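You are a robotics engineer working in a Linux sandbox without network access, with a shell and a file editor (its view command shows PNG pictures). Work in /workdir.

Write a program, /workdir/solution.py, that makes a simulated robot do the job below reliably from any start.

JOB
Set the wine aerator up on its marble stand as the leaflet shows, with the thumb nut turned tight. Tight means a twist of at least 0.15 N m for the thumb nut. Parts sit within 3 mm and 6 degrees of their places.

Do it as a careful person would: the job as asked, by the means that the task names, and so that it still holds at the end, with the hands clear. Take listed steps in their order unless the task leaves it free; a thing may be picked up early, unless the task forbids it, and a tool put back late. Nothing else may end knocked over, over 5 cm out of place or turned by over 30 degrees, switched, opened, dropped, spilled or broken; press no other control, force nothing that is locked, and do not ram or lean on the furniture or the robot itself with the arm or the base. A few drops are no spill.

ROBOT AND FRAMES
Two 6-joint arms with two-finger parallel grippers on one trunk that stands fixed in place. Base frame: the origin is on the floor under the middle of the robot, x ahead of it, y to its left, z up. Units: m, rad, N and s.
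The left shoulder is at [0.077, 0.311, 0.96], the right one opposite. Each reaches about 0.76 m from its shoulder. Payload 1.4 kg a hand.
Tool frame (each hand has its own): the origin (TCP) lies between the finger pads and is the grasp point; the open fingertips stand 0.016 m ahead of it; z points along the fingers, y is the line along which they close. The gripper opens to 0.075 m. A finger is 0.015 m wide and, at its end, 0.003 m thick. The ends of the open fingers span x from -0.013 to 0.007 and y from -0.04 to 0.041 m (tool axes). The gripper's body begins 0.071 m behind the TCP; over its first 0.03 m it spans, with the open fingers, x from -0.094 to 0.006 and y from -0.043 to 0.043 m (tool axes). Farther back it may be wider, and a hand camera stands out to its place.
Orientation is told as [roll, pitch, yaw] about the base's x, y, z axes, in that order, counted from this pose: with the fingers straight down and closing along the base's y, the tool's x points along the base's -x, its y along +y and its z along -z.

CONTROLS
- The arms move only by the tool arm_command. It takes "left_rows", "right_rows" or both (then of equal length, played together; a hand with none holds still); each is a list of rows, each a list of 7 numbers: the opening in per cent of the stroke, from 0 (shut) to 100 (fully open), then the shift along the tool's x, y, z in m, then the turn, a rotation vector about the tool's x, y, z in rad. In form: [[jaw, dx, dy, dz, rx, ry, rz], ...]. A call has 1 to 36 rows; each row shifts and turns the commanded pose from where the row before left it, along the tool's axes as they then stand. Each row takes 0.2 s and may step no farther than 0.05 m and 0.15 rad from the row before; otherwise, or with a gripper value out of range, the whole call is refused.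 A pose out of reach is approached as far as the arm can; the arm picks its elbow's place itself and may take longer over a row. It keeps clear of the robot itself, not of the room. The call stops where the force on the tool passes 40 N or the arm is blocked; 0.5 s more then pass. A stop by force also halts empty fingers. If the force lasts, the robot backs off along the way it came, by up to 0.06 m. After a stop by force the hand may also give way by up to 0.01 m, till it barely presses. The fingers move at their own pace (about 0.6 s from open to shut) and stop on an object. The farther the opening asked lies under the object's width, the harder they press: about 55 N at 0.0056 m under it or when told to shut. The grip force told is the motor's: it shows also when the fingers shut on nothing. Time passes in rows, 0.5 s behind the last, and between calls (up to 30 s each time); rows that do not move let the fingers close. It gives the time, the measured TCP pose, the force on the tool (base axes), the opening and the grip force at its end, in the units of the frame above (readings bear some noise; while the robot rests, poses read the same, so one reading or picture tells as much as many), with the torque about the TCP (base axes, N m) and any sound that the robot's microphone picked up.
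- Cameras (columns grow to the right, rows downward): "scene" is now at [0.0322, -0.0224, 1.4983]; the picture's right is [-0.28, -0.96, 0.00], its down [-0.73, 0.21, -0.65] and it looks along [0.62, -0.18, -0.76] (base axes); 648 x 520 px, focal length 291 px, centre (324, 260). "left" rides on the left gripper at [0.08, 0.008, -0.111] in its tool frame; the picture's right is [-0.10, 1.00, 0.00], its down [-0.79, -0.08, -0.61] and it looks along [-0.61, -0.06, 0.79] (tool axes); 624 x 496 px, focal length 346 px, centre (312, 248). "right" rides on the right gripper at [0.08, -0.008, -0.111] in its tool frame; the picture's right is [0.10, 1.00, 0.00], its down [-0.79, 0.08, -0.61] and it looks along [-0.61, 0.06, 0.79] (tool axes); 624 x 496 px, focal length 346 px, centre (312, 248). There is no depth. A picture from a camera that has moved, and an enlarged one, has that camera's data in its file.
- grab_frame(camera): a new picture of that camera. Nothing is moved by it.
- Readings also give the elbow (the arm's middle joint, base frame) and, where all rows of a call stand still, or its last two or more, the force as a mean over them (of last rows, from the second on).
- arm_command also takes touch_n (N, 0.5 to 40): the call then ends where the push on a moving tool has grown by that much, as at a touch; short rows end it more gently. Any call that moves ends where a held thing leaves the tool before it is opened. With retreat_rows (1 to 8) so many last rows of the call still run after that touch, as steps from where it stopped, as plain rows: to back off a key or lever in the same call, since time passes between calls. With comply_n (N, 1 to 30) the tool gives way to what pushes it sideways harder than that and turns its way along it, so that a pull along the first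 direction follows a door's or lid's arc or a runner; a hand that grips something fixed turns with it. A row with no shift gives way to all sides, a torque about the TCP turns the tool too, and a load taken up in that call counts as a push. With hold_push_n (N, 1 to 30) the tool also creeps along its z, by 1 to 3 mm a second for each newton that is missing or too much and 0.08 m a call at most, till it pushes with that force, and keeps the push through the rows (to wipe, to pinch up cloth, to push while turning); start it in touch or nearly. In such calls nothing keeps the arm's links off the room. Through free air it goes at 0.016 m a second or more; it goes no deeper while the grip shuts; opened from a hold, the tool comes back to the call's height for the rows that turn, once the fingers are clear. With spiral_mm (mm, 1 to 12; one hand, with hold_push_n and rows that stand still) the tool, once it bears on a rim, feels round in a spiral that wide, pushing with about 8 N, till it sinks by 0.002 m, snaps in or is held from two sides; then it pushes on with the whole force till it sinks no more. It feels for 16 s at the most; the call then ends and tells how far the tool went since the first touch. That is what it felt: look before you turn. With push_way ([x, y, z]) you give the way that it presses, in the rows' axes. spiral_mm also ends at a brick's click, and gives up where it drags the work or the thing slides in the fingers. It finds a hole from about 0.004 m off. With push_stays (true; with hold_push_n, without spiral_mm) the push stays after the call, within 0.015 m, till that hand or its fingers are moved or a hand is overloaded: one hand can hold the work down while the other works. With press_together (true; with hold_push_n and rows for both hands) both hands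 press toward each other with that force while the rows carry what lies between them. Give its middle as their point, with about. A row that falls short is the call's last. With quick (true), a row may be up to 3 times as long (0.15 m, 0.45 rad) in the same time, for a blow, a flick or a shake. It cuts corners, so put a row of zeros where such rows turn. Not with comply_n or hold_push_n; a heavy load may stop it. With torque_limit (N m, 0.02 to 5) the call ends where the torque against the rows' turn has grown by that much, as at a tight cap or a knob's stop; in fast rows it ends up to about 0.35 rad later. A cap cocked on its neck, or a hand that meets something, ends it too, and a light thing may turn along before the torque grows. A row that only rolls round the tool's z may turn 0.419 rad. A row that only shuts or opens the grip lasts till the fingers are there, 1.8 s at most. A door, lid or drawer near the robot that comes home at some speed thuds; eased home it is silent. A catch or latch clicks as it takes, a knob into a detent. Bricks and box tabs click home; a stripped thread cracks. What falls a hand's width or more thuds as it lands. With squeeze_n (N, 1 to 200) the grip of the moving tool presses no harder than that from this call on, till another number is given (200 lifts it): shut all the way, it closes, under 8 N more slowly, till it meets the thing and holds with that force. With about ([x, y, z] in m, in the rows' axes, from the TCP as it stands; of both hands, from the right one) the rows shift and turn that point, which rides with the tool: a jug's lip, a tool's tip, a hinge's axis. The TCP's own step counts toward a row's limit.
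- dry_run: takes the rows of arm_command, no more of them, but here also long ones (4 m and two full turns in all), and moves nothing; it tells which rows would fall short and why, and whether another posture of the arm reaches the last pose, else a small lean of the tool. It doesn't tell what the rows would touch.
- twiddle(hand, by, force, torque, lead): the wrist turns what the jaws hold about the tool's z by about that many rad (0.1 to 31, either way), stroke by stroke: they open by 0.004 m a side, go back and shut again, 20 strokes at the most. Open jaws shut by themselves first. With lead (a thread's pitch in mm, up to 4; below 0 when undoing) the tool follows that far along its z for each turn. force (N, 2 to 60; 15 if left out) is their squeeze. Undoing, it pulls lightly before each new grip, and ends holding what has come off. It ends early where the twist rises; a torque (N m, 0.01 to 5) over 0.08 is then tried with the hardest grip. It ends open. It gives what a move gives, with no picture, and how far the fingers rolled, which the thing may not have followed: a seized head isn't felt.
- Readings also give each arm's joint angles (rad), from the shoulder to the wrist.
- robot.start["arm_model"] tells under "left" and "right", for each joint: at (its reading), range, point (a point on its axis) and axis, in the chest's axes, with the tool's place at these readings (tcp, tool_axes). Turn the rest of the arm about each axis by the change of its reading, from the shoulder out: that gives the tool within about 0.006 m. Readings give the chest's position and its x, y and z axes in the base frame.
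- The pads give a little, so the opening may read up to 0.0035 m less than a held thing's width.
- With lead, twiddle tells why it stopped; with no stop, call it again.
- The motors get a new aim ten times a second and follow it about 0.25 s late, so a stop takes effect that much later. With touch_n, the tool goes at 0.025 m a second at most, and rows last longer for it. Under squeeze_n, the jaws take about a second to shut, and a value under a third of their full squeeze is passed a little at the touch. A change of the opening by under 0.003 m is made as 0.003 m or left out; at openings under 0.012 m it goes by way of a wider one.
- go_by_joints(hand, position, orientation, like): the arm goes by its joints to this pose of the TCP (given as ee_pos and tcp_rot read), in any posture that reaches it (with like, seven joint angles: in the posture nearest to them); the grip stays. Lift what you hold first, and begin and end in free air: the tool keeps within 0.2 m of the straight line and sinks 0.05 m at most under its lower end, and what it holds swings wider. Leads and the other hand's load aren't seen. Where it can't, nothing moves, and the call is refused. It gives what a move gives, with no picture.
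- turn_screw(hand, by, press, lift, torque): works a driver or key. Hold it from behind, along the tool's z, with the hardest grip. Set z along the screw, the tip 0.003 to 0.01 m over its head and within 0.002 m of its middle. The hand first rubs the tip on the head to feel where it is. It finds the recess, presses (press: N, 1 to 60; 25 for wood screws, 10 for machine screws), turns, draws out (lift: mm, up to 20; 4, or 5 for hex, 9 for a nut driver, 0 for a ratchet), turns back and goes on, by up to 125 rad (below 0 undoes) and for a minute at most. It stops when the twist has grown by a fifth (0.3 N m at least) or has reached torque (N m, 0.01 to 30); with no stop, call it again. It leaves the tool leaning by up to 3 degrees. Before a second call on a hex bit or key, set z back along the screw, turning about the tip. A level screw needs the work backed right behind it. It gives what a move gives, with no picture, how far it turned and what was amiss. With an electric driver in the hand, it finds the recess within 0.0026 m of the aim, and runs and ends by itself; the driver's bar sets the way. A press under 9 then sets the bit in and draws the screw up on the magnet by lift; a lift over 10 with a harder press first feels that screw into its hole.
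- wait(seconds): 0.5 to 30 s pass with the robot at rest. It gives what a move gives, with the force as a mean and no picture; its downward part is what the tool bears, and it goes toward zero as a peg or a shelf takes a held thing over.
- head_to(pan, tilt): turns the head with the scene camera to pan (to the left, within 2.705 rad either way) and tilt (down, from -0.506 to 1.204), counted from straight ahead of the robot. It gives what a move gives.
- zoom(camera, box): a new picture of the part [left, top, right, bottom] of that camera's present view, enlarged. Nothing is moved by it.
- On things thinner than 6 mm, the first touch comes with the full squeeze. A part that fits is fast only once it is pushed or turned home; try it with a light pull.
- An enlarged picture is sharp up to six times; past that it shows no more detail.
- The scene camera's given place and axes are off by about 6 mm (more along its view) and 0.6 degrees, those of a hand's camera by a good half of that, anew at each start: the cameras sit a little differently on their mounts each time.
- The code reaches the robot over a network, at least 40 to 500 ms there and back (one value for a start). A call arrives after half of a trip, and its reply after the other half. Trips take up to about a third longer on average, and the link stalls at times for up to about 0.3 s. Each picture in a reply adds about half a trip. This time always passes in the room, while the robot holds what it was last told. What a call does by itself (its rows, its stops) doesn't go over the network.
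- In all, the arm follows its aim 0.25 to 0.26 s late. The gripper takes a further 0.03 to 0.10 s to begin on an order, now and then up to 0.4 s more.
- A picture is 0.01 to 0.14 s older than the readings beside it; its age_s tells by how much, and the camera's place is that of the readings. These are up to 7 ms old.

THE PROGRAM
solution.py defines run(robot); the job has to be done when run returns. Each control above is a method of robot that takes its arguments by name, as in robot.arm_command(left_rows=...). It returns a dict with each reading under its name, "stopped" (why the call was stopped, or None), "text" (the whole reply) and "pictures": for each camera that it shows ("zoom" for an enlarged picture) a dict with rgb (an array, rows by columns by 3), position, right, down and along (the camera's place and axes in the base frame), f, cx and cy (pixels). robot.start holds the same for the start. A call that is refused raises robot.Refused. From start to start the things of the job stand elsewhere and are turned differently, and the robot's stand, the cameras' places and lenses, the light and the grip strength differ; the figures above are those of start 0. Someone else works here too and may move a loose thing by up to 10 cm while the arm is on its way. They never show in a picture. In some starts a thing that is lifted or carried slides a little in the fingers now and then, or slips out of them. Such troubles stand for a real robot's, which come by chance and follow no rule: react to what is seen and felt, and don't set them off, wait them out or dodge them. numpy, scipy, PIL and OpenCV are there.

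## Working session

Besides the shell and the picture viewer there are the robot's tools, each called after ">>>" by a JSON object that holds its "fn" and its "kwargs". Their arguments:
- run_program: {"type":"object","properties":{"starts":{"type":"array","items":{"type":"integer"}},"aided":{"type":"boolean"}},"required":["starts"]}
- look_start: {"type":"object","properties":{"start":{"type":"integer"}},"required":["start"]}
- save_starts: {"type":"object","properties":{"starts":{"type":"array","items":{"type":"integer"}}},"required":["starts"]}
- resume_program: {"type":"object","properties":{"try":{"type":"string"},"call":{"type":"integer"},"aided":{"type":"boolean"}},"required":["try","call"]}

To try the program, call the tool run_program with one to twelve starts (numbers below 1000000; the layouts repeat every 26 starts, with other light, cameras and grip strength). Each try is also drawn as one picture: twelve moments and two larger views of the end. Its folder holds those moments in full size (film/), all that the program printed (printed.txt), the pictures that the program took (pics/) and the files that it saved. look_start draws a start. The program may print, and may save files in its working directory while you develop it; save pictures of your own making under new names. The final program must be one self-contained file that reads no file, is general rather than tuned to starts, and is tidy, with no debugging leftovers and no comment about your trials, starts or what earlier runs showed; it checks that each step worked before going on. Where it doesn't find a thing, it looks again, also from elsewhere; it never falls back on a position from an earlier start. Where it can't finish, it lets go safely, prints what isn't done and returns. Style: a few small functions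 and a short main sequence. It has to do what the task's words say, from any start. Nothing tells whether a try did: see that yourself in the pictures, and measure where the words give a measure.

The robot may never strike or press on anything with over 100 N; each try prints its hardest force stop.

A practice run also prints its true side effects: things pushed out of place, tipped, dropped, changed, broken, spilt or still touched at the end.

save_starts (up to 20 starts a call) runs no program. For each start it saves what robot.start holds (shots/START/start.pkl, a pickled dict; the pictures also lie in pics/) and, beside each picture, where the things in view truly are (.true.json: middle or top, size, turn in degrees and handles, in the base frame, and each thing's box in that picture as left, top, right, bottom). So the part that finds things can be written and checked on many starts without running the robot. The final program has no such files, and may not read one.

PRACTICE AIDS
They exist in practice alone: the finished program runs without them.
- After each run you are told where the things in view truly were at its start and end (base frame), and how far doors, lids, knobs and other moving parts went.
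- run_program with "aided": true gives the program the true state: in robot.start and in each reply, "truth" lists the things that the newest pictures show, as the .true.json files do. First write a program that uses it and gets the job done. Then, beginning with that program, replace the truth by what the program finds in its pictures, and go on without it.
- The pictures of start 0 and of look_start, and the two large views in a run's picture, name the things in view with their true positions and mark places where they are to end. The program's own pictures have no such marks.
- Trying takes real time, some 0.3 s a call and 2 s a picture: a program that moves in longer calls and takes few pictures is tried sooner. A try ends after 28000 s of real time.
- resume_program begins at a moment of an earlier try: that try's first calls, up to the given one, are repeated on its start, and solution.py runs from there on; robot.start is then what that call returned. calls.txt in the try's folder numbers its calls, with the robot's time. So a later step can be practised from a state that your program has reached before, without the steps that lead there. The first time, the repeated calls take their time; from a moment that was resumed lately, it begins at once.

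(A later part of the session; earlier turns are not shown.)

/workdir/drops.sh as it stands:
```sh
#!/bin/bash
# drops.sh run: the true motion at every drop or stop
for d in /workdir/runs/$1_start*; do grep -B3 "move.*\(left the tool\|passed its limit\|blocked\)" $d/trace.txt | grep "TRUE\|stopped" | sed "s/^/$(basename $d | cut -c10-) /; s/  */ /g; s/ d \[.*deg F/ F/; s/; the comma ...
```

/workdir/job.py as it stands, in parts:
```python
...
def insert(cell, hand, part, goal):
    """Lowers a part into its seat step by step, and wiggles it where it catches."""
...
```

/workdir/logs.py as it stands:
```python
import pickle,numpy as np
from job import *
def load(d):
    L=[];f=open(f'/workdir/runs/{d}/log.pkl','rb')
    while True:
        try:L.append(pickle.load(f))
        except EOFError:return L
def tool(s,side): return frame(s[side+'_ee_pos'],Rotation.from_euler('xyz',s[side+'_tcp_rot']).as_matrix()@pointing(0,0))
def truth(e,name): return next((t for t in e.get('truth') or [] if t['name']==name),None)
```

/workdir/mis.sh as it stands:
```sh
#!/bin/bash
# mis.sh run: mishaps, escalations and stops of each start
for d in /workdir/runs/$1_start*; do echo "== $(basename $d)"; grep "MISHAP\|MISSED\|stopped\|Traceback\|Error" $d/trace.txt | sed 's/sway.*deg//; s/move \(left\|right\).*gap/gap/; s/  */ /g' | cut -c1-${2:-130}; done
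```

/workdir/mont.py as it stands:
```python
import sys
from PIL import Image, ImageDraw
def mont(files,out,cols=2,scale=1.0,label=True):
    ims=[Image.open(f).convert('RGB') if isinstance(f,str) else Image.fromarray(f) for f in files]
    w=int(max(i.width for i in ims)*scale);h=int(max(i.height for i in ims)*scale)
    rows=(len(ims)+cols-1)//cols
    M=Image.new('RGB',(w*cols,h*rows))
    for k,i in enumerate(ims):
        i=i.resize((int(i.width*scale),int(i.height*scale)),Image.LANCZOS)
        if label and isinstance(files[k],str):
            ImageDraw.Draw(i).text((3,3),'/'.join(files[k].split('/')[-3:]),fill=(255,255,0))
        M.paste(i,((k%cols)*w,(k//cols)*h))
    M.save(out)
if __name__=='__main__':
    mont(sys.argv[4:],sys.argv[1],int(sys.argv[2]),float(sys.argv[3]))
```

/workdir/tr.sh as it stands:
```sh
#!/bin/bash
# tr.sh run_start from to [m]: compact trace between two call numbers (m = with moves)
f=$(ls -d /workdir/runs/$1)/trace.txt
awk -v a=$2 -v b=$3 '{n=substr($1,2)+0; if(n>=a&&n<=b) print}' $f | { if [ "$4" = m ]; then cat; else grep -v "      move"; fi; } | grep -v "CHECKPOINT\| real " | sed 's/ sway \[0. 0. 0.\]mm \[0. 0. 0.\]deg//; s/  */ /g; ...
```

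>>> {"fn": "run_program", "kwargs": {"starts": [66,25,48,50,73,92,93,96], "aided": true}}

```text
start 66: the program ran to its end; ended at 663 s after 464 calls; force stops 0; side effects: none; picture: runs/038_start66/film.png
truly, at the start (base frame, m): marble aerator stand middle [0.575, 0.002, 0.88], turned -45.0 degrees; drip cup middle [0.446, -0.013, 0.778], turned -66.0 degrees; ring arm middle [0.458, 0.133, 0.779], turned -45.0 degrees; wine aerator middle [0.607, -0.15, 0.822], turned -45.0 degrees; sediment sieve middle [0.506, -0.135, 0.779], turned 127.0 degrees; thumb nut middle [0.415, 0.048, 0.778], turned 134.0 degrees; record brush middle [0.488, 0.347, 0.771], turned -53.0 degrees; black work board middle [0.543, -0.022, 0.796], turned -45.0 degrees; coaster middle [0.389, 0.446, 0.763], turned -35.0 degrees; aerator leaflet middle [0.698, 0.119, 0.893], turned -45.0 degrees; coaster middle [0.304, 0.53, 0.763], turned -45.0 degrees
truly, at the end (base frame, m): marble aerator stand middle [0.576, 0.002, 0.88], turned -45.0 degrees; drip cup middle [0.594, -0.016, 0.798], turned -70.0 degrees; ring arm middle [0.572, 0.005, 0.969], turned -45.0 degrees; wine aerator middle [0.594, -0.017, 0.957], turned -8.0 degrees; sediment sieve middle [0.595, -0.017, 1.005], turned 170.0 degrees; thumb nut middle [0.541, 0.037, 0.988], turned 107.0 degrees; coaster middle [0.389, 0.446, 0.763], turned -35.0 degrees; coaster middle [0.304, 0.53, 0.763], turned -45.0 degrees; record brush middle [0.488, 0.347, 0.771], turned -53.0 degrees; bottle stopper middle [0.562, 0.541, 1.073], turned -35.0 degrees; whisky bottle middle [0.562, 0.541, 0.943], turned -35.0 degrees; bottle stopper middle [0.65, 0.46, 1.009], turned -57.0 degrees
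truly, parts that move: left table drawer slides from 0 (shut) to 330 (open) mm: 0 at the start, 0 to 0 on the way, 0 at the end; middle table drawer slides from 0 (shut) to 330 (open) mm: 0 at the start, 0 to 0 on the way, 0 at the end; speed knob turns from 0 (shut) to 60 (open) degrees: 60 at the start, 60 to 60 on the way, 60 at the end
A step failed: stopped in row 1 (right hand): the held thing left the tool; the commanded pose is now the measured one
A step failed: stopped in row 7 (right hand): the held thing left the tool; the commanded pose is now the measured one

start 25: the program ran to its end; ended at 537 s after 367 calls; force stops 0; side effects: none; picture: runs/038_start25/film.png
truly, at the start (base frame, m): marble aerator stand middle [0.425, -0.041, 0.88], turned -131.0 degrees; drip cup middle [0.342, 0.033, 0.778], turned 0.0 degrees; ring arm middle [0.352, 0.168, 0.779], turned -45.0 degrees; wine aerator middle [0.501, -0.115, 0.822], turned -45.0 degrees; sediment sieve middle [0.581, -0.168, 0.781], turned -108.0 degrees; thumb nut middle [0.257, 0.122, 0.778], turned -45.0 degrees; black work board middle [0.437, 0.013, 0.796], turned -45.0 degrees; aerator leaflet middle [0.592, 0.154, 0.893], turned -45.0 degrees; record brush middle [0.382, 0.382, 0.771], turned -53.0 degrees; middle table drawer middle [0.504, 0.08, 0.639], slid to 0.0 (shut 0.0, open 0.33)
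truly, at the end (base frame, m): marble aerator stand middle [0.43, -0.041, 0.88], turned -134.0 degrees; drip cup middle [0.413, -0.058, 0.798], turned -29.0 degrees; ring arm middle [0.434, -0.037, 0.969], turned -134.0 degrees; wine aerator middle [0.414, -0.058, 0.957], turned -72.0 degrees; sediment sieve middle [0.414, -0.057, 1.005], turned -76.0 degrees; thumb nut middle [0.465, -0.005, 0.988], turned -88.0 degrees; record brush middle [0.382, 0.382, 0.771], turned -53.0 degrees; coaster middle [0.283, 0.481, 0.763], turned -35.0 degrees; bottle stopper middle [0.456, 0.576, 1.073], turned -35.0 degrees; bottle stopper middle [0.544, 0.495, 1.009], turned -57.0 degrees; whisky bottle middle [0.456, 0.576, 0.943], turned -35.0 degrees; coaster middle [0.198, 0.566, 0.763], turned -45.0 degrees; whisky bottle middle [0.544, 0.495, 0.911], turned -57.0 degrees; aerator leaflet middle [0.592, 0.154, 0.893], turned -45.0 degrees
truly, parts that move: middle table drawer slides from 0 (shut) to 330 (open) mm: 0 at the start, 0 to 0 on the way, 0 at the end; power and volume knob turns from 0 (shut) to 240 (open) degrees: -0 at the start, -0 to -0 on the way, -0 at the end

start 48: the program ran to its end; ended at 731 s after 396 calls; force stops 0; side effects: none; picture: runs/038_start48/film.png
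truly, at the start (base frame, m): marble aerator stand middle [0.383, 0.107, 0.88], turned 144.0 degrees; drip cup middle [0.297, 0.037, 0.778], turned 133.0 degrees; ring arm middle [0.281, 0.239, 0.779], turned -45.0 degrees; wine aerator middle [0.462, -0.126, 0.819], turned 10.0 degrees; sediment sieve middle [0.38, -0.063, 0.781], turned 58.0 degrees; thumb nut middle [0.216, 0.134, 0.778], turned 114.0 degrees; aerator leaflet middle [0.522, 0.225, 0.893], turned -45.0 degrees; black work board middle [0.366, 0.084, 0.796], turned -45.0 degrees; screw cap middle [0.628, 0.308, 0.975], turned 135.0 degrees; record brush middle [0.311, 0.453, 0.771], turned -53.0 degrees; screw cap middle [0.622, 0.302, 1.127], turned 135.0 degrees; whisky bottle middle [0.474, 0.566, 0.911], turned -57.0 degrees; foil capsule middle [0.698, 0.27, 1.051], turned 135.0 degrees; booklet middle [0.628, 0.456, 0.855], turned 45.0 degrees; booklet middle [0.622, 0.469, 0.855], turned 45.0 degrees; wine list middle [0.644, 0.451, 0.855], its own corners [[0.579, 0.387, 0.764], [0.708, 0.515, 0.764], [0.706, 0.517, 0.946], [0.577, 0.389, 0.946]], 4% lying open
truly, at the end (base frame, m): marble aerator stand middle [0.385, 0.106, 0.88], turned 144.0 degrees; drip cup middle [0.366, 0.12, 0.798], turned 171.0 degrees; ring arm middle [0.39, 0.103, 0.969], turned 143.0 degrees; wine aerator middle [0.366, 0.121, 0.957], turned 18.0 degrees; sediment sieve middle [0.366, 0.12, 1.005], turned 81.0 degrees; thumb nut middle [0.426, 0.076, 0.988], turned 45.0 degrees; record brush middle [0.311, 0.453, 0.771], turned -53.0 degrees; coaster middle [0.212, 0.552, 0.763], turned -35.0 degrees; aerator leaflet middle [0.522, 0.225, 0.893], turned -45.0 degrees; whisky bottle middle [0.474,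 0.566, 0.911], turned -57.0 degrees; whisky bottle middle [0.385, 0.647, 0.943], turned -35.0 degrees; black work board middle [0.367, 0.083, 0.796], turned -45.0 degrees; screw cap middle [0.628, 0.308, 0.975], turned 135.0 degrees; coaster middle [0.127, 0.636, 0.763], turned -45.0 degrees; screw cap middle [0.622, 0.302, 1.127], turned 135.0 degrees; booklet middle [0.622, 0.469, 0.855], turned 45.0 degrees
truly, parts that move: middle table drawer slides from 0 (shut) to 330 (open) mm: 0 at the start, 0 to 0 on the way, 0 at the end

start 50: the program ran to its end; ended at 612 s after 354 calls; force stops 0; side effects: none; picture: runs/038_start50/film.png
truly, at the start (base frame, m): marble aerator stand middle [0.459, 0.099, 0.88], turned -42.0 degrees; drip cup middle [0.328, 0.052, 0.778], turned -23.0 degrees; ring arm middle [0.359, 0.228, 0.779], turned -45.0 degrees; wine aerator middle [0.414, -0.011, 0.819], turned 35.0 degrees; sediment sieve middle [0.524, -0.143, 0.781], turned -91.0 degrees; thumb nut middle [0.309, 0.18, 0.778], turned -4.0 degrees; black work board middle [0.444, 0.073, 0.796], turned -45.0 degrees; aerator leaflet middle [0.592, 0.225, 0.893], turned -45.0 degrees; record brush middle [0.382, 0.453, 0.771], turned -53.0 degrees; middle table drawer middle [0.504, 0.151, 0.639], slid to 0.0 (shut 0.0, open 0.33); coaster middle [0.283, 0.552, 0.763], turned -35.0 degrees; screw cap middle [0.693, 0.302, 1.127], turned 135.0 degrees
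truly, at the end (base frame, m): marble aerator stand middle [0.461, 0.098, 0.88], turned -42.0 degrees; drip cup middle [0.48, 0.081, 0.798], turned 64.0 degrees; ring arm middle [0.457, 0.101, 0.969], turned -42.0 degrees; wine aerator middle [0.48, 0.08, 0.957], turned 50.0 degrees; sediment sieve middle [0.48, 0.081, 1.005], turned -58.0 degrees; thumb nut middle [0.424, 0.131, 0.988], turned -30.0 degrees; record brush middle [0.382, 0.453, 0.771], turned -53.0 degrees; coaster middle [0.283, 0.552, 0.763], turned -35.0 degrees; coaster middle [0.198, 0.636, 0.763], turned -45.0 degrees; bottle stopper middle [0.456, 0.647, 1.073], turned -35.0 degrees; bottle stopper middle [0.544, 0.566, 1.009], turned -57.0 degrees; whisky bottle middle [0.456, 0.647, 0.943], turned -35.0 degrees; whisky bottle middle [0.544, 0.566, 0.911], turned -57.0 degrees; aerator leaflet middle [0.592, 0.225, 0.893], turned -45.0 degrees; black work board middle [0.445, 0.072, 0.796], turned -45.0 degrees
truly, parts that move: middle table drawer slides from 0 (shut) to 330 (open) mm: 0 at the start, 0 to 0 on the way, 0 at the end

start 73: the program ran to its end; ended at 596 s after 385 calls; force stops 0; side effects: none; picture: runs/038_start73/film.png
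truly, at the start (base frame, m): marble aerator stand middle [0.558, 0.045, 0.88], turned -90.0 degrees; drip cup middle [0.463, 0.175, 0.778], turned -90.0 degrees; ring arm middle [0.568, 0.22, 0.779], turned -90.0 degrees; wine aerator middle [0.423, 0.023, 0.819], turned 75.0 degrees; sediment sieve middle [0.549, -0.21, 0.778], turned -122.0 degrees; thumb nut middle [0.44, 0.097, 0.778], turned -158.0 degrees; black work board middle [0.518, 0.05, 0.796], turned -90.0 degrees
truly, at the end (base frame, m): marble aerator stand middle [0.561, 0.045, 0.88], turned -91.0 degrees; drip cup middle [0.56, 0.02, 0.798], turned -48.0 degrees; ring arm middle [0.561, 0.05, 0.969], turned -91.0 degrees; wine aerator middle [0.56, 0.02, 0.957], turned 73.0 degrees; sediment sieve middle [0.56, 0.021, 1.005], turned -67.0 degrees; thumb nut middle [0.562, 0.095, 0.988], turned -130.0 degrees
truly, parts that move: middle table drawer slides from 0 (shut) to 330 (open) mm: 0 at the start, 0 to 0 on the way, 0 at the end; right table drawer slides from 0 (shut) to 330 (open) mm: 0 at the start, 0 to 0 on the way, 0 at the end

start 92: the program ran to its end; ended at 700 s after 504 calls; force stops 0; side effects: none; picture: runs/038_start92/film.png
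truly, at the start (base frame, m): marble aerator stand middle [0.575, 0.002, 0.88], turned -45.0 degrees; drip cup middle [0.446, -0.013, 0.778], turned -66.0 degrees; ring arm middle [0.458, 0.133, 0.779], turned -45.0 degrees; wine aerator middle [0.607, -0.15, 0.822], turned -45.0 degrees; sediment sieve middle [0.506, -0.135, 0.779], turned 127.0 degrees; thumb nut middle [0.415, 0.048, 0.778], turned 134.0 degrees; record brush middle [0.488, 0.347, 0.771], turned -53.0 degrees; black work board middle [0.543, -0.022, 0.796], turned -45.0 degrees; coaster middle [0.389, 0.446, 0.763], turned -35.0 degrees; aerator leaflet middle [0.698, 0.119, 0.893], turned -45.0 degrees; coaster middle [0.304, 0.53, 0.763], turned -45.0 degrees
truly, at the end (base frame, m): marble aerator stand middle [0.578, 0.001, 0.88], turned -45.0 degrees; drip cup middle [0.596, -0.016, 0.798], turned -81.0 degrees; ring arm middle [0.574, 0.005, 0.969], turned -45.0 degrees; wine aerator middle [0.595, -0.017, 0.957], turned -23.0 degrees; sediment sieve middle [0.594, -0.016, 1.005], turned 173.0 degrees; thumb nut middle [0.543, 0.036, 0.988], turned 65.0 degrees; coaster middle [0.389, 0.446, 0.763], turned -35.0 degrees; coaster middle [0.304, 0.53, 0.763], turned -45.0 degrees; record brush middle [0.488, 0.347, 0.771], turned -53.0 degrees; bottle stopper middle [0.562, 0.541, 1.073], turned -35.0 degrees; whisky bottle middle [0.562, 0.541, 0.943], turned -35.0 degrees; bottle stopper middle [0.65, 0.46, 1.009], turned -57.0 degrees
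truly, parts that move: middle table drawer slides from 0 (shut) to 330 (open) mm: 0 at the start, 0 to 0 on the way, 0 at the end; speed knob turns from 0 (shut) to 60 (open) degrees: 60 at the start, 60 to 60 on the way, 60 at the end; power and volume knob turns from 0 (shut) to 240 (open) degrees: -0 at the start, -0 to -0 on the way, -0 at the end
A step failed: the thumb nut is not where it was
A step failed: the thumb nut is not where it was
A step failed: the ring arm is not where it was
A step failed: the ring arm is not where it was

start 93: the program ran to its end; ended at 631 s after 379 calls; force stops 0; side effects: none; picture: runs/038_start93/film.png
truly, at the start (base frame, m): marble aerator stand middle [0.451, -0.009, 0.88], turned -26.0 degrees; drip cup middle [0.412, 0.134, 0.778], turned 56.0 degrees; ring arm middle [0.518, 0.17, 0.779], turned -90.0 degrees; wine aerator middle [0.417, -0.225, 0.819], turned -133.0 degrees; sediment sieve middle [0.508, -0.205, 0.781], turned -90.0 degrees; thumb nut middle [0.418, 0.205, 0.778], turned -90.0 degrees
truly, at the end (base frame, m): marble aerator stand middle [0.453, -0.013, 0.88], turned -24.0 degrees; drip cup middle [0.476, -0.023, 0.798], turned 77.0 degrees; ring arm middle [0.448, -0.011, 0.969], turned -25.0 degrees; wine aerator middle [0.475, -0.024, 0.957], turned -125.0 degrees; sediment sieve middle [0.475, -0.024, 1.005], turned -85.0 degrees; thumb nut middle [0.407, 0.008, 0.988], turned -125.0 degrees
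truly, parts that move: middle table drawer slides from 0 (shut) to 330 (open) mm: 0 at the start, 0 to 0 on the way, 0 at the end; left table drawer slides from 0 (shut) to 330 (open) mm: 0 at the start, 0 to 0 on the way, 0 at the end; right table drawer slides from 0 (shut) to 330 (open) mm: 0 at the start, 0 to 0 on the way, 0 at the end
A step failed: the ring arm is not where it was

start 96: the program ran to its end; ended at 715 s after 517 calls; force stops 0; side effects: none; picture: runs/038_start96/film.png
truly, at the start (base frame, m): marble aerator stand middle [0.504, 0.052, 0.88], turned -179.0 degrees; drip cup middle [0.487, 0.187, 0.778], turned -40.0 degrees; ring arm middle [0.568, 0.22, 0.779], turned -90.0 degrees; wine aerator middle [0.551, -0.067, 0.819], turned -42.0 degrees; sediment sieve middle [0.541, -0.191, 0.781], turned 93.0 degrees; thumb nut middle [0.468, 0.255, 0.778], turned -90.0 degrees
truly, at the end (base frame, m): marble aerator stand middle [0.507, 0.052, 0.88], turned -180.0 degrees; drip cup middle [0.483, 0.052, 0.798], turned -41.0 degrees; ring arm middle [0.513, 0.051, 0.969], turned -180.0 degrees; wine aerator middle [0.483, 0.052, 0.957], turned -31.0 degrees; sediment sieve middle [0.483, 0.052, 1.005], turned 120.0 degrees; thumb nut middle [0.557, 0.052, 0.988], turned -119.0 degrees
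truly, parts that move: middle table drawer slides from 0 (shut) to 330 (open) mm: 0 at the start, 0 to 0 on the way, 0 at the end; right table drawer slides from 0 (shut) to 330 (open) mm: 0 at the start, 0 to 0 on the way, 0 at the end
A step failed: the ring arm is not where it was
A step failed: the arm has met something
A step failed: the ring arm does not lie well in the hand
```

```bash
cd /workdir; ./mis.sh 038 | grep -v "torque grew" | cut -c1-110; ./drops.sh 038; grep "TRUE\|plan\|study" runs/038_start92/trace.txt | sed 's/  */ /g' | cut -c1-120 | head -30
```

```text
== 038_start25
== 038_start48
== 038_start50
== 038_start66
[26 43s] gap 0 stopped in row 1 (right hand): the held thing left the tool; the commanded pose is now the meas
[26 43s] MISHAP stopped in row 1 (right hand): the held thing left the tool; the commanded pose is now the mea
[75 101s] fit right x1.3 arm0.54 MISSED
[76 101s] fit right x1.0 arm0.55 MISSED
[380 555s] gap 0.0278 stopped in row 7 (right hand): the held thing left the tool; the commanded pose is now t
[380 555s] MISHAP stopped in row 7 (right hand): the held thing left the tool; the commanded pose is now the m
== 038_start73
== 038_start92
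[87 113s] fit left x1.6 nut0.40 MISSED
[88 113s] fit left x1.0 nut0.27 MISSED
[89 113s] MISHAP the thumb nut is not where it was
[97 124s] fit scene x6.0 nut0.00 MISSED
[98 124s] fit scene x6.0 nut0.00 MISSED
[116 147s] fit right x2.9 nut0.22 MISSED
[117 147s] fit right x1.3 nut0.42 MISSED
[118 147s] MISHAP the thumb nut is not where it was
[119 150s] gap 0.0499 stopped in row 1 (right hand): the held thing left the tool; the commanded pose is now t
[399 567s] fit right x1.3 arm0.00 stand0.89 aerator0.87 MISSED
[400 567s] fit right x1.0 arm0.00 stand0.82 aerator0.88 MISSED
[400 567s] MISHAP the ring arm is not where it was
[409 584s] fit right x1.6 arm0.32 stand0.32 aerator0.92 MISSED
[446 627s] fit right x1.2 arm0.00 stand0.88 aerator0.86 MISSED
[447 627s] fit right x1.0 arm0.00 stand0.90 aerator0.85 MISSED
[447 627s] MISHAP the ring arm is not where it was
[454 642s] fit right x1.3 arm0.35 stand0.73 aerator0.87 MISSED
== 038_start93
[50 80s] fit left x3.0 arm0.00 MISSED
[51 80s] fit left x1.9 arm0.02 MISSED
[51 80s] MISHAP the ring arm is not where it was
[59 90s] fit scene x6.0 arm0.00 MISSED
[60 90s] fit scene x5.6 arm0.00 MISSED
== 038_start96
[47 62s] fit left x2.0 arm0.08 MISSED
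[48 62s] fit left x1.4 arm0.08 MISSED
[48 62s] MISHAP the ring arm is not where it was
[56 70s] fit scene x6.0 arm0.06 MISSED
[57 70s] fit scene x5.8 arm0.05 MISSED
[121 153s] MISHAP the arm has met something
[128 163s] MISHAP the ring arm does not lie well in the hand
66 [26 43s] TRUE drip cup [0.446, -0.014, 0.795] -> [0.446, -0.014, 0.778] yaw -68 tilt 0
66 [26 43s] move right 9 F [ 0. 0.6 -0.6] T [ 0.03 -0.05 0. ] gap 0 stopped in row 1 (right hand): the held thing left the tool
66 [380 555s] move right 7 F [0.2 0.2 0.5] T [-0.02 0.03 0.01] gap 0.0278 stopped in row 7 (right hand): the held thing left the tool
92 [119 150s] move left 1 F [ 1. -1. -0.2] T [ 0.04 -0.05 0.04] gap 0.0499 stopped in row 1 (right hand): the held thing left the tool
[13 5s] plan drip cup right 1.316 (7,3) False
[26 38s] TRUE drip cup [0.446, -0.013, 0.778] -> [0.445, -0.014, 0.806] yaw -66 tilt 0
[28 43s] TRUE drip cup [0.445, -0.014, 0.806] -> [0.593, -0.009, 0.844] yaw -80 tilt 0
[30 45s] TRUE drip cup [0.593, -0.009, 0.844] -> [0.592, -0.014, 0.81] yaw -81 tilt 0
[32 47s] TRUE drip cup [0.592, -0.014, 0.81] -> [0.592, -0.015, 0.805] yaw -81 tilt 0
[34 48s] TRUE drip cup [0.592, -0.015, 0.805] -> [0.593, -0.015, 0.801] yaw -81 tilt 0
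[47 61s] plan ring arm right 0.5416 (1,9) False
[59 78s] TRUE ring arm [0.458, 0.133, 0.779] -> [0.455, 0.13, 0.816] yaw -45 tilt 1
[61 84s] TRUE ring arm [0.455, 0.13, 0.816] -> [0.57, 0.006, 1.031] yaw -45 tilt 1
[63 86s] TRUE ring arm [0.57, 0.006, 1.031] -> [0.57, 0.005, 0.998] yaw -45 tilt 1
[65 88s] TRUE ring arm [0.57, 0.005, 0.998] -> [0.572, 0.006, 1.004] yaw -45 tilt 0
[67 89s] TRUE ring arm [0.572, 0.006, 1.004] -> [0.572, 0.006, 0.992] yaw -45 tilt 0
[69 91s] TRUE ring arm [0.572, 0.006, 0.992] -> [0.572, 0.006, 0.985] yaw -45 tilt 0
[71 95s] TRUE ring arm [0.572, 0.006, 0.985] -> [0.572, 0.006, 0.981] yaw -45 tilt 1
[73 97s] TRUE ring arm [0.572, 0.006, 0.98] -> [0.572, 0.006, 0.969] yaw -45 tilt 1
[83 104s] plan thumb nut left 0.7796 (1,9) False
[86 113s] TRUE thumb nut [0.415, 0.048, 0.778] -> [0.462, 0.0, 0.778] yaw 136 tilt 0
[88 113s] TRUE thumb nut [0.464, -0.002, 0.778] -> [0.481, -0.019, 0.778] yaw 136 tilt 0
[89 113s] study thumb nut 0.1869 p[442. 31.3 787.4] yaw-138.8 tilt84.2
[104 124s] plan thumb nut right 0.9193 (6,9) False
[118 147s] study thumb nut 0.3177 p[473. -37.7 796.6] yaw-44.0 tilt41.1
[132 158s] plan thumb nut left 0.9986 (5,9) False
[144 185s] TRUE thumb nut [0.481, -0.023, 0.778] -> [0.48, -0.023, 0.803] yaw 137 tilt 1
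[146 191s] TRUE thumb nut [0.48, -0.023, 0.803] -> [0.537, 0.04, 1.031] yaw 78 tilt 1
[148 194s] TRUE thumb nut [0.537, 0.04, 1.031] -> [0.541, 0.037, 1.002] yaw 78 tilt 1
[152 196s] TRUE thumb nut [0.54, 0.038, 1.0] -> [0.54, 0.038, 0.996] yaw 78 tilt 0
[386 547s] plan aerator right 1.026 (4,5) False
[396 561s] TRUE wine aerator [0.608, -0.15, 0.822] -> [0.605, -0.151, 0.89] yaw -45 tilt 1
[398 567s] TRUE wine aerator [0.605, -0.151, 0.89] -> [0.595, -0.014, 1.046] yaw -32 tilt 4
[403 575s] TRUE wine aerator [0.595, -0.014, 1.046] -> [0.351, 0.168, 0.933] yaw -3 tilt 2
```

```bash
cd /workdir && ./tr.sh 038_start92 104 119 m | cut -c1-140 | grep -v " way "; echo; ./tr.sh 038_start92 396 460 | cut -c1-130 | grep -v " way \|fit scene\|vs truth"; python mont.py tmp/m.png 3 0.6 runs/038_start92/ov/{0116,0399,0409}.jpg runs/038_start66/ov/0075.jpg runs/038_start92/ov/{0446,0454}.jpg
```

```text
[104] found thumb nut 0.8437 p[488.9 -17.1 769.8] yaw-45.5 tilt1.2
[104] vs truth: stand [10. 2. 1.] cup[0 -1 0] arm[0 -1 0] nut[-1 0 0] aerator[0 -2 0] sieve[-2 0 2]
[104] plan thumb nut right 0.9193 (6,9) False
[105] move right 16 d [-170.8 262.9 300.8]mm [-31.8 -32.6 -42.6]deg F [-4.1 -3.4 1.8] T [-0.05 0.06 -0.04] gap 0.0511 
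[106] fit right x1.6 nut0.89 sway [0.6 -1.2 1.]mm [-0.1 -0.1 -0.1]deg 
[107] move right 2 d [3.6 4.7 17.3]mm [0.3 -1.7 -0.8]deg F [0.7 0. 1.] T [-0.07 0.15 0.01] gap 0.0511 
[108] fit right x3.0 nut0.90 sway [0.8 -0.4 -0.1]mm [-0. -0. -0.2]deg 
[109] move right 3 d [2.3 1.2 26.6]mm [0.4 0.1 -0.1]deg F [-4.4 -4.5 2.6] T [0. 0.02 0.05] gap 0.0511 
[110] move right 1 d [-2.1 -0.8 -1.]mm [0.4 0.1 0.3]deg F [-1.1 -2. -0.8] T [0.04 0. 0.02] gap 0.0511 
[111] fit right x3.0 nut0.90 sway [-0.1 0.2 -0.2]mm [-0.1 -0. -0.]deg 
[112] move right 2 d [2.4 0.1 10.4]mm [-0.1 0.4 0.4]deg F [-3.3 -3.4 2.3] T [0.01 0. 0.05] gap 0.0511 
[113] move right 1 d [2.2 1. 0.3]mm [-0.4 0.4 -0.1]deg F [-3.7 -3.4 2.3] T [0.02 -0.04 0.04] gap 0.0511 
[114] move right 1 d [0. 0. 0.]mm [0. 0. 0.]deg F [-0.7 -1.6 2.4] T [-0.04 0.03 0.03] gap 0.0273 
[114] gripped 0.0273
[115] move right 3 d [-23.4 -1.2 -18.5]mm [0. 0. -0.]deg F [-0.3 -0.2 -3.6] T [0.02 -0.04 -0.03] gap 0.0281 
[116] fit right x2.9 nut0.22 sway [-0.5 0.2 -0.7]mm [-0. 0.1 0.1]deg MISSED
[117] fit right x1.3 nut0.42 sway [-0.4 0.3 -0.6]mm [-0.1 0.1 0.]deg MISSED
[118] study thumb nut 0.3177 p[473. -37.7 796.6] yaw-44.0 tilt41.1
[118] MISHAP the thumb nut is not where it was
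[119] move left 1 d [0. 0. 0.]mm [0. 0. 0.]deg F [1. -1. -0.2] T [0.04 -0.05 0.04] gap 0.0499 stopped in row 1 (right hand): the held thing 

[396] TRUE wine aerator [0.608, -0.15, 0.822] -> [0.605, -0.151, 0.89] yaw -45 tilt 1
[397] fit right x1.4 aerator0.86 sway [0. 0.4 -1.9]mm [0. 0.2 0.]deg 
[398] TRUE wine aerator [0.605, -0.151, 0.89] -> [0.595, -0.014, 1.046] yaw -32 tilt 4
[399] fit right x1.3 arm0.00 stand0.89 aerator0.87 sway [-0.3 0.4 1.3]mm [0.1 -0.1 0.]deg MISSED
[400] fit right x1.0 arm0.00 stand0.82 aerator0.88 sway [-0.1 0. 1.2]mm [0.1 -0.1 0.]deg MISSED
[400] MISHAP the ring arm is not where it was
[403] TRUE wine aerator [0.595, -0.014, 1.046] -> [0.351, 0.168, 0.933] yaw -3 tilt 2
[405] fit right x1.4 aerator0.91 
[406] TRUE wine aerator [0.352, 0.169, 0.934] -> [0.593, -0.019, 1.032] yaw -36 tilt 0
[407] fit right x1.3 arm0.93 stand0.93 aerator0.89 sway [-1. -0.5 -12.6]mm [-0.8 1.5 -0.]deg 
[407] left [2.8 2. -75.6]mm [-0.5 -0.1 0.]deg
[408] TRUE wine aerator [0.593, -0.019, 1.033] -> [0.596, -0.016, 1.028] yaw -36 tilt 1
[409] fit right x1.6 arm0.32 stand0.32 aerator0.92 sway [2. -3. 1.7]mm [0. -0.2 -0.4]deg MISSED
[410] fit right x1.3 arm0.70 stand0.62 aerator0.91 sway [1.8 0.5 2.]mm [0.2 -0.4 -0.1]deg 
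[410] left [-4.8 -1.7 -70.4]mm [1.1 1.7 0.]deg
[411] TRUE wine aerator [0.596, -0.016, 1.028] -> [0.594, -0.017, 1.023] yaw -36 tilt 1
[412] fit right x1.6 arm0.66 stand0.60 aerator0.91 sway [-1. 1.4 0.6]mm [0.2 0.1 0.1]deg 
[412] left [-0.8 -0.6 -65.8]mm [0.4 0.4 0.]deg
[413] TRUE wine aerator [0.594, -0.017, 1.023] -> [0.595, -0.019, 0.981] yaw -36 tilt 2
[414] fit right x1.5 arm0.84 stand0.74 aerator0.89 sway [0.3 -0.9 2.2]mm [0.4 -0.1 -0.1]deg 
[414] left [0.6 0.8 -24.5]mm [-1.3 -0.6 0.]deg
[416] fit right x1.5 arm0.87 stand0.78 aerator0.91 sway [0.6 -1. 0.3]mm [0. -0.1 -0.1]deg 
[416] left [-0.8 -0.4 -24.8]mm [-1.2 -0.1 0.]deg
[418] fit right x1.5 arm0.82 stand0.73 aerator0.92 sway [-0.1 0. -0.]mm [-0. -0. 0.]deg 
[418] left [1.1 -0.5 -25.9]mm [-0.4 0.4 0.]deg
[419] TRUE wine aerator [0.593, -0.017, 0.983] -> [0.594, -0.017, 0.971] yaw -41 tilt 0
[420] fit right x1.5 arm0.83 stand0.77 aerator0.88 sway [0.1 0. 0.6]mm [0. -0.1 -0.]deg 
[420] left [0.7 -0. -14.3]mm [-0. 0.2 0.]deg
[421] TRUE wine aerator [0.594, -0.017, 0.971] -> [0.595, -0.017, 0.967] yaw -41 tilt 0
[422] fit right x1.5 arm0.88 stand0.78 aerator0.92 sway [-0.3 0.5 -0.3]mm [-0. 0. 0.1]deg 
[422] left [-0.4 0.2 -10.3]mm [0.3 0.1 -0.]deg
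[423] TRUE wine aerator [0.595, -0.017, 0.967] -> [0.596, -0.016, 0.957] yaw -41 tilt 0
[424] fit right x1.5 arm0.85 stand0.76 aerator0.95 sway [0.3 -0.4 -0.3]mm [-0. -0. -0.1]deg 
[424] left [-0.8 -0.2 -0.3]mm [0.2 0.3 -0.]deg
[427] fit right x2.0 stand0.78 aerator0.92 sway [-0.3 1. 0.2]mm [0. -0. 0.2]deg 
[427] seat aerator [0.6 0.3 -0.2]mm [0.1 -0.3 -0.]deg
[430] seat aerator [0.9 0.9 7.9]mm [-0.1 -0.4 0.]deg
[431] plan aerator right 1.212 (6,6) False
[433] fit right x1.4 aerator0.90 sway [2. -0.2 8.]mm [0.4 -1. -0.]deg 
[436] fit right x1.8 aerator0.83 sway [1. -0.8 -0.8]mm [-0.1 -0. -0.1]deg 
[439] fit right x1.5 aerator0.86 sway [-0.1 0.4 1.1]mm [0. -0.1 0.1]deg 
[442] gripped 0.0515
[443] TRUE wine aerator [0.595, -0.016, 0.957] -> [0.594, -0.017, 1.032] yaw -41 tilt 0
[444] fit right x1.3 aerator0.86 sway [-0.2 0.9 -0.3]mm [-0. 0. 0.1]deg 
[445] TRUE wine aerator [0.594, -0.017, 1.032] -> [0.595, -0.019, 1.035] yaw -55 tilt 1
[446] fit right x1.2 arm0.00 stand0.88 aerator0.86 sway [0.1 0. 0.2]mm [0. -0. -0.]deg MISSED
[447] fit right x1.0 arm0.00 stand0.90 aerator0.85 sway [-0. -0.1 0.8]mm [0. -0.1 -0.]deg MISSED
[447] MISHAP the ring arm is not where it was
[450] TRUE wine aerator [0.596, -0.019, 1.035] -> [0.349, 0.166, 0.938] yaw -25 tilt 1
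[452] fit right x1.3 aerator0.90 
[453] TRUE wine aerator [0.349, 0.166, 0.938] -> [0.597, -0.021, 1.035] yaw -24 tilt 1
[454] fit right x1.3 arm0.35 stand0.73 aerator0.87 sway [0.4 0.1 -0.4]mm [-0.1 -0.1 -0.]deg MISSED
[455] fit right x1.0 arm0.90 stand0.94 aerator0.88 sway [0. -0.1 -0.6]mm [-0.1 0.1 -0.]deg 
[455] left [-1.7 2.1 -77.9]mm [-2. -0.2 0.]deg
[456] TRUE wine aerator [0.597, -0.021, 1.035] -> [0.593, -0.017, 1.016] yaw -23 tilt 2
[457] fit right x1.4 arm0.91 stand0.92 aerator0.82 sway [0. -0.6 0.]mm [-0.2 -0. -0.2]deg 
[457] left [3.3 0.4 -59.3]mm [0.6 -1.1 0.]deg
[458] TRUE wine aerator [0.593, -0.017, 1.016] -> [0.595, -0.016, 1.02] yaw -23 tilt 1
[459] fit right x1.4 arm0.89 stand0.91 aerator0.90 sway [-0.2 0.2 -0.5]mm [-0.1 0.1 -0.]deg 
[459] left [0.2 -0.4 -63.]mm [0.4 -0.1 0.]deg
[460] TRUE wine aerator [0.595, -0.016, 1.02] -> [0.596, -0.016, 0.982] yaw -23 tilt 1
```

View /workdir/tmp/m.png

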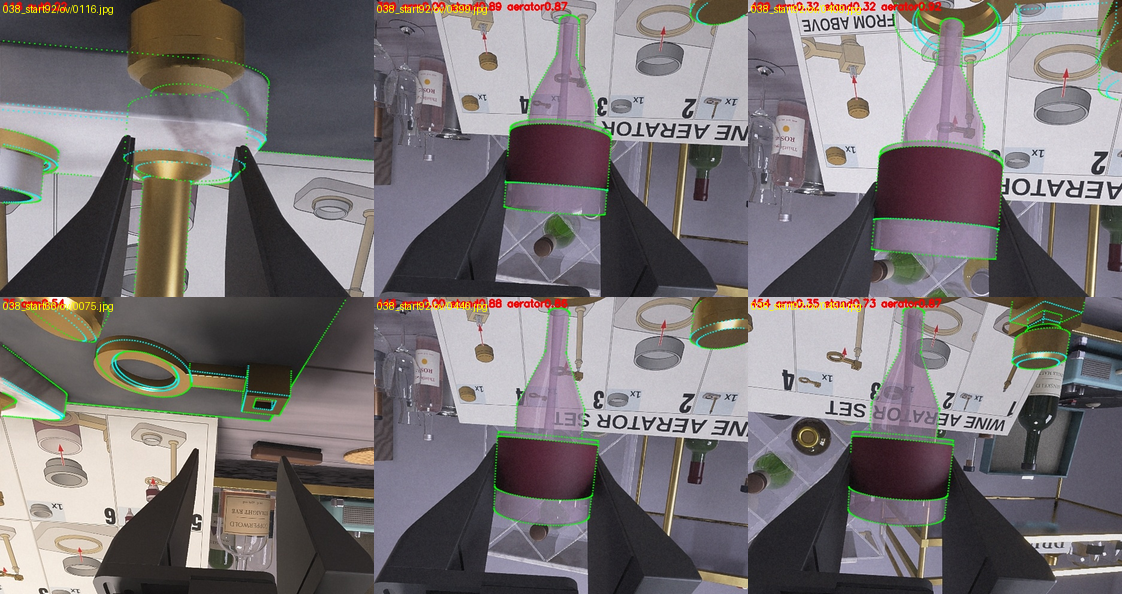

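```bash
cd /workdir && ./tr.sh 038_start92 428 431 | cut -c1-130; ./tr.sh 038_start96 66 135 m | grep "plan\|MISHAP\|way\|TRUE\|^\[1[12]" | cut -c1-150 | tail -42; python mont.py tmp/m.png 2 0.8 runs/038_start92/ov/{0429,0430}.jpg
```

```text
[429] fit scene x6.0 stand0.60 
[430] fit scene x6.0 aerator0.83 
[430] seat aerator [0.9 0.9 7.9]mm [-0.1 -0.4 0.]deg
[431] fit scene x6.0 sieve0.86 
[431] vs truth: stand [9. 2. 1.] cup[0 -1 0] arm[1 -1 -7] nut[0 1 0] aerator[0 -1 0] sieve[-2 0 2]
[431] plan aerator right 1.212 (6,6) False
[431] way 0 [0.0933 0.0284] 1
[111] fit left x1.1 stand0.91 arm0.90 sway [-0.3 -0.4 0.1]mm [-0. 0. -0.1]deg 
[111] left [-0.3 -0.4 -18.6]mm [-0.3 0.2 0.1]deg
[112] move left 14 d [0.8 -0.2 0.6]mm [-0. -0. 0.]deg F [0.2 -1.4 8.3] T [-0.04 0.09 -0.04] gap 0.0249 
[113] fit left x1.1 stand0.91 arm0.91 sway [-0.1 0.1 -0.]mm [0. 0. 0.]deg 
[113] left [0.1 -0.2 -18.1]mm [-0.1 0.3 -0.]deg
[114] move left 14 d [0.7 -0.1 0.7]mm [-0. -0. 0.]deg F [0.5 -2.6 9.] T [-0.02 0.15 -0.04] gap 0.0249 
[115] fit left x1.1 stand0.90 arm0.91 sway [-0.1 -0. -0.]mm [0. 0. -0.]deg 
[115] left [0. -0.1 -17.8]mm [-0. 0.4 -0.1]deg
[116] move left 14 d [0.7 -0.1 0.7]mm [-0. -0. 0.]deg F [0.9 -2.8 7.3] T [0.05 0.12 0.02] gap 0.0249 
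[117] fit left x1.1 stand0.91 arm0.91 sway [-0.1 -0.1 0.4]mm [-0. -0. -0.]deg 
[117] left [1.3 0.7 -16.4]mm [-0. 0.3 0.3]deg
[118] move left 14 d [0.3 0.3 1.2]mm [0. 0. -0.]deg F [0. -1.9 8.5] T [0.07 0.12 -0.01] gap 0.0249 
[119] fit left x1.1 stand0.91 arm0.91 sway [-0.1 -0. 0.1]mm [0. -0. -0.]deg 
[119] left [1.4 0.4 -16.2]mm [-0.1 0.2 0.3]deg
[120] TRUE marble aerator stand [0.505, 0.052, 0.88] -> [0.514, 0.052, 0.885] yaw -179 tilt 4
[120] TRUE drip cup [0.481, 0.051, 0.798] -> [0.484, 0.051, 0.806] yaw -41 tilt 4
[120] TRUE ring arm [0.511, 0.051, 0.985] -> [0.527, 0.05, 0.984] yaw -178 tilt 5
[120] move left 5 d [10.7 0.1 12.2]mm [-0.1 0.2 -0.2]deg F [-3.3 -0.1 12.7] T [-0.01 0.16 -0.08] gap 0.0249 
[121] TRUE marble aerator stand [0.514, 0.052, 0.885] -> [0.506, 0.051, 0.88] yaw -179 tilt 0
[121] TRUE drip cup [0.484, 0.051, 0.806] -> [0.481, 0.051, 0.798] yaw -41 tilt 0
[121] TRUE ring arm [0.527, 0.05, 0.984] -> [0.511, 0.051, 0.985] yaw -179 tilt 0
[121] move left 5 d [-10.7 -0.1 -12.2]mm [0.1 -0.2 0.2]deg F [-12.5 5.6 1.4] T [0.06 -0.01 0.02] gap 0.0249 
[121] MISHAP the arm has met something
[122] move left 1 d [0. 0. 0.]mm [0. 0. 0.]deg F [-10.3 5.1 2.8] T [0.01 -0.02 0.] gap 0.0249 
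[123] TRUE ring arm [0.511, 0.051, 0.985] -> [0.514, 0.05, 1.01] yaw -179 tilt 0
[123] move left 6 d [-21.9 0.8 -20.8]mm [0. 0. -0.]deg F [-10.1 6.6 -6.3] T [-0.06 -0.09 -0.04] gap 0.0249 
[124] TRUE ring arm [0.514, 0.05, 1.01] -> [0.512, 0.051, 1.014] yaw -179 tilt 0
[124] move left 1 d [-2.3 1.7 -3.4]mm [-0.3 0.3 0.2]deg F [-7.5 4.2 -6.] T [-0.02 -0.09 0.] gap 0.0249 
[125] move right 1 d [0. 0. 0.]mm [0. 0. 0.]deg F [0.9 0.7 -0.3] T [-0.01 0.02 -0.02] gap 0.075 
[125] way -6.251e-05 [0.0159 0.1069] 61
[126] TRUE ring arm [0.512, 0.051, 1.014] -> [0.472, 0.322, 0.894] yaw -180 tilt 2
[126] move left 11 d [115.6 257.4 68.6]mm [-0.4 0.2 0.4]deg F [5.2 -0.6 -0.1] T [0.07 0.07 0.03] gap 0.0249 
[127] fit scene x4.2 stand0.93 
[127] vs truth: stand [-2. -10. 1.] cup[0 0 0] arm[-2 -2 2] nut[-1 0 0] aerator[-1 -1 0] sieve[1 -2 -1]
[128] fit left x1.0 arm0.90 sway [0.8 2.3 1.4]mm [-0. -0.2 0.4]deg 
[128] MISHAP the ring arm does not lie well in the hand
[129] move left 1 d [0. 0. 0.]mm [0. 0. 0.]deg F [4.4 -0.3 -2.] T [0.06 0.02 0.02] gap 0.0249 
[131] way 0.005938 [0.1012 0.0359] 61
[132] TRUE ring arm [0.472, 0.322, 0.894] -> [0.557, 0.229, 0.829] yaw 132 tilt 0
[133] fit left x1.1 arm0.90 sway [0.9 3.4 -0.5]mm [0.4 0.2 0.4]deg 
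[134] TRUE ring arm [0.557, 0.229, 0.829] -> [0.551, 0.225, 0.796] yaw 130 tilt 0
[135] fit left x1.1 arm0.91 sway [-0.4 -0.2 0.1]mm [0. -0.1 -0.]deg 
```

View /workdir/tmp/m.png

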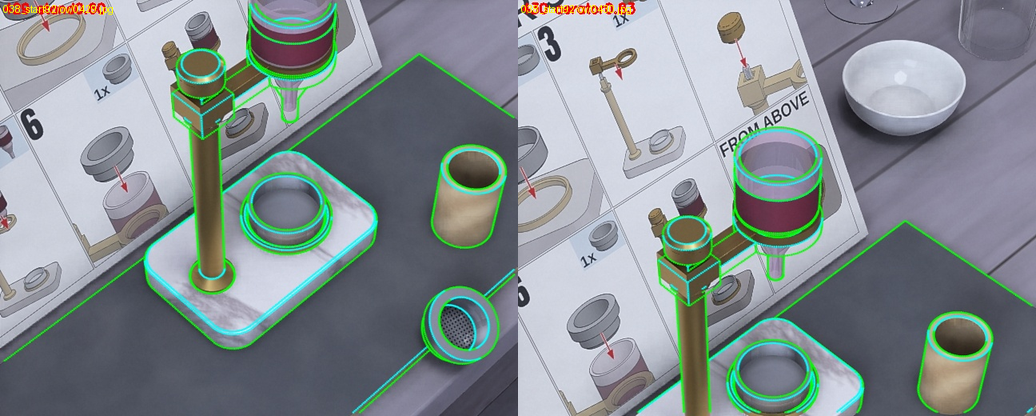

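```bash
cd /workdir; grep "plan" runs/038_start96/trace.txt | cut -c1-80; ./tr.sh 038_start96 100 111 m | grep -v " fit " | cut -c1-130; python - <<'E'
import sys; sys.path.insert(0,'/workdir')
from logs import load
import numpy as np
L=load('038_start96')
for e in L[104:124]:
    if e['call']=='arm_command': print(e['n'],(np.array(e['left_ee_pos'])*1000).round(1),np.degrees(e['left_tcp_rot']).round(1),np.round(e['left_joint angles'],2),e['text'][:0])
print(L[120]['text'][:300])
E
python mont.py tmp/m.png 2 0.8 runs/038_start96/ov/0119.jpg $(ls runs/038_start96/film/*.png | sed -n 5p)
```

```text
[13 4s] plan drip cup left 0.9607 (4,2) False
[43 55s] plan ring arm left 1.461 (1,5) True
[64 70s] plan ring arm left 1.757 (1,1) True
[91 108s] plan ring arm left 0.8262 (2,9) False
[145 182s] plan ring arm left 1.74 (2,9) False
[180 228s] plan thumb nut left 0.8615 (6,9) False
[455 635s] plan aerator right 0.3111 (8,4) False
[486 675s] plan sieve right 0.4401 (3,4) False
[100] TRUE ring arm [0.486, 0.188, 0.779] -> [0.484, 0.189, 0.821] yaw -148 tilt 1
[100] move left 4 d [-33.6 1.3 -31.5]mm [-0. 0. -0.]deg F [6.6 -2.7 -2.6] T [0.04 -0.1 0.] gap 0.0249 
[101] way 0 [0.0419 0.0255] 61
[102] TRUE ring arm [0.484, 0.189, 0.821] -> [0.51, 0.051, 1.028] yaw -179 tilt 0
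[102] move left 10 d [-147.2 -133.5 -166.]mm [23. -3.2 19.6]deg F [-10.4 5.6 -6.1] T [-0.02 -0.11 0.12] gap 0.0249 
[103] left [0.4 0.8 -59.5]mm [0.2 -0.2 -0.1]deg
[104] TRUE ring arm [0.51, 0.051, 1.028] -> [0.509, 0.051, 0.997] yaw -179 tilt 1
[104] move left 5 d [17.4 0. 17.2]mm [-0.1 -0.2 0.2]deg F [7.8 -6.1 2.6] T [0.07 0. 0.06] gap 0.0249 
[105] left [2.2 -0. -29.]mm [-0.3 -0.9 -0.]deg
[106] TRUE ring arm [0.509, 0.051, 0.998] -> [0.511, 0.052, 1.002] yaw -180 tilt 0
[106] move left 2 d [-5.4 0.3 -2.9]mm [0.3 -0.9 -0.2]deg F [2.2 -1.5 -1.7] T [-0.01 0. 0.] gap 0.0249 
[107] left [0.3 -0.5 -34.5]mm [-0.2 0.2 0.4]deg
[108] TRUE ring arm [0.511, 0.052, 1.002] -> [0.511, 0.052, 0.993] yaw -179 tilt 0
[108] move left 2 d [8.1 -0.7 8.1]mm [-0.2 0.2 -0.4]deg F [7.1 -4.7 1.8] T [0.06 0.08 -0.06] gap 0.0249 
[109] left [0.5 -0.8 -25.]mm [-0.2 0.2 0.2]deg
[110] TRUE ring arm [0.511, 0.052, 0.992] -> [0.512, 0.052, 0.988] yaw -179 tilt 0
[110] move left 4 d [8.3 -1. 8.7]mm [0. 0.2 -0.3]deg F [-1.2 -0.2 4.6] T [0.05 0.08 -0.04] gap 0.0249 
[111] left [-0.3 -0.4 -18.6]mm [-0.3 0.2 0.1]deg
104 [ 553.6   56.1 1013.2] [  2.2 -45.   -0.7] [0.55 0.66 0.   0.94 0.84 1.98 0.4 ] 
106 [ 554.9   56.5 1018.2] [  2.  -46.1  -1. ] [0.55 0.65 0.   0.96 0.82 1.98 0.39] 
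108 [ 554.6   56.  1008.8] [  1.9 -46.1  -0.9] [0.55 0.64 0.   1.01 0.78 1.98 0.39] 
110 [ 555.9   56.2 1001.9] [  2.  -46.1  -0.7] [0.55 0.64 0.   1.03 0.75 1.98 0.4 ] 
112 [ 555.8   56.  1001.5] [  1.7 -46.2  -0.5] [0.55 0.64 0.   1.04 0.74 1.98 0.4 ] 
114 [ 555.8   55.8 1001.3] [  1.6 -46.4  -0.3] [0.55 0.64 0.   1.05 0.74 1.98 0.4 ] 
116 [555.1  55.3 999.6] [  1.6 -46.2  -0.6] [0.55 0.63 0.   1.06 0.73 1.98 0.4 ] 
118 [555.2  55.5 999.2] [  1.6 -46.2  -0.6] [0.55 0.63 0.   1.06 0.73 1.98 0.4 ] 
120 [569.1  54.9 998.7] [  0.4 -50.1   1.4] [0.55 0.63 0.   1.11 0.62 2.   0.39] 
121 [555.6  55.6 998.9] [  1.8 -46.   -0.6] [0.55 0.64 0.   1.05 0.74 1.98 0.4 ] 
122 [555.6  55.5 999. ] [  1.8 -46.   -0.6] [0.55 0.64 0.   1.05 0.74 1.98 0.4 ] 
123 [ 556.7   54.  1025.1] [  1.3 -46.3  -0.3] [0.55 0.67 0.   0.9  0.85 1.98 0.4 ] 
time_s: 151.4
left_ee_pos: [0.5691, 0.0549, 0.9987]
left_tcp_rot: [0.007, -0.874, 0.024]
left_force: [-3.3, -0.1, 12.7]
left_torque: [-0.01, 0.16, -0.08]
left_finger_gap: 0.0249
left_gripper_force: 46.0
left_joint angles: [0.546, 0.63, 0.0, 1.11, 0.616, 2.005, 0.393]
left_elbow: [0.21, 0.209, 1.1729
```

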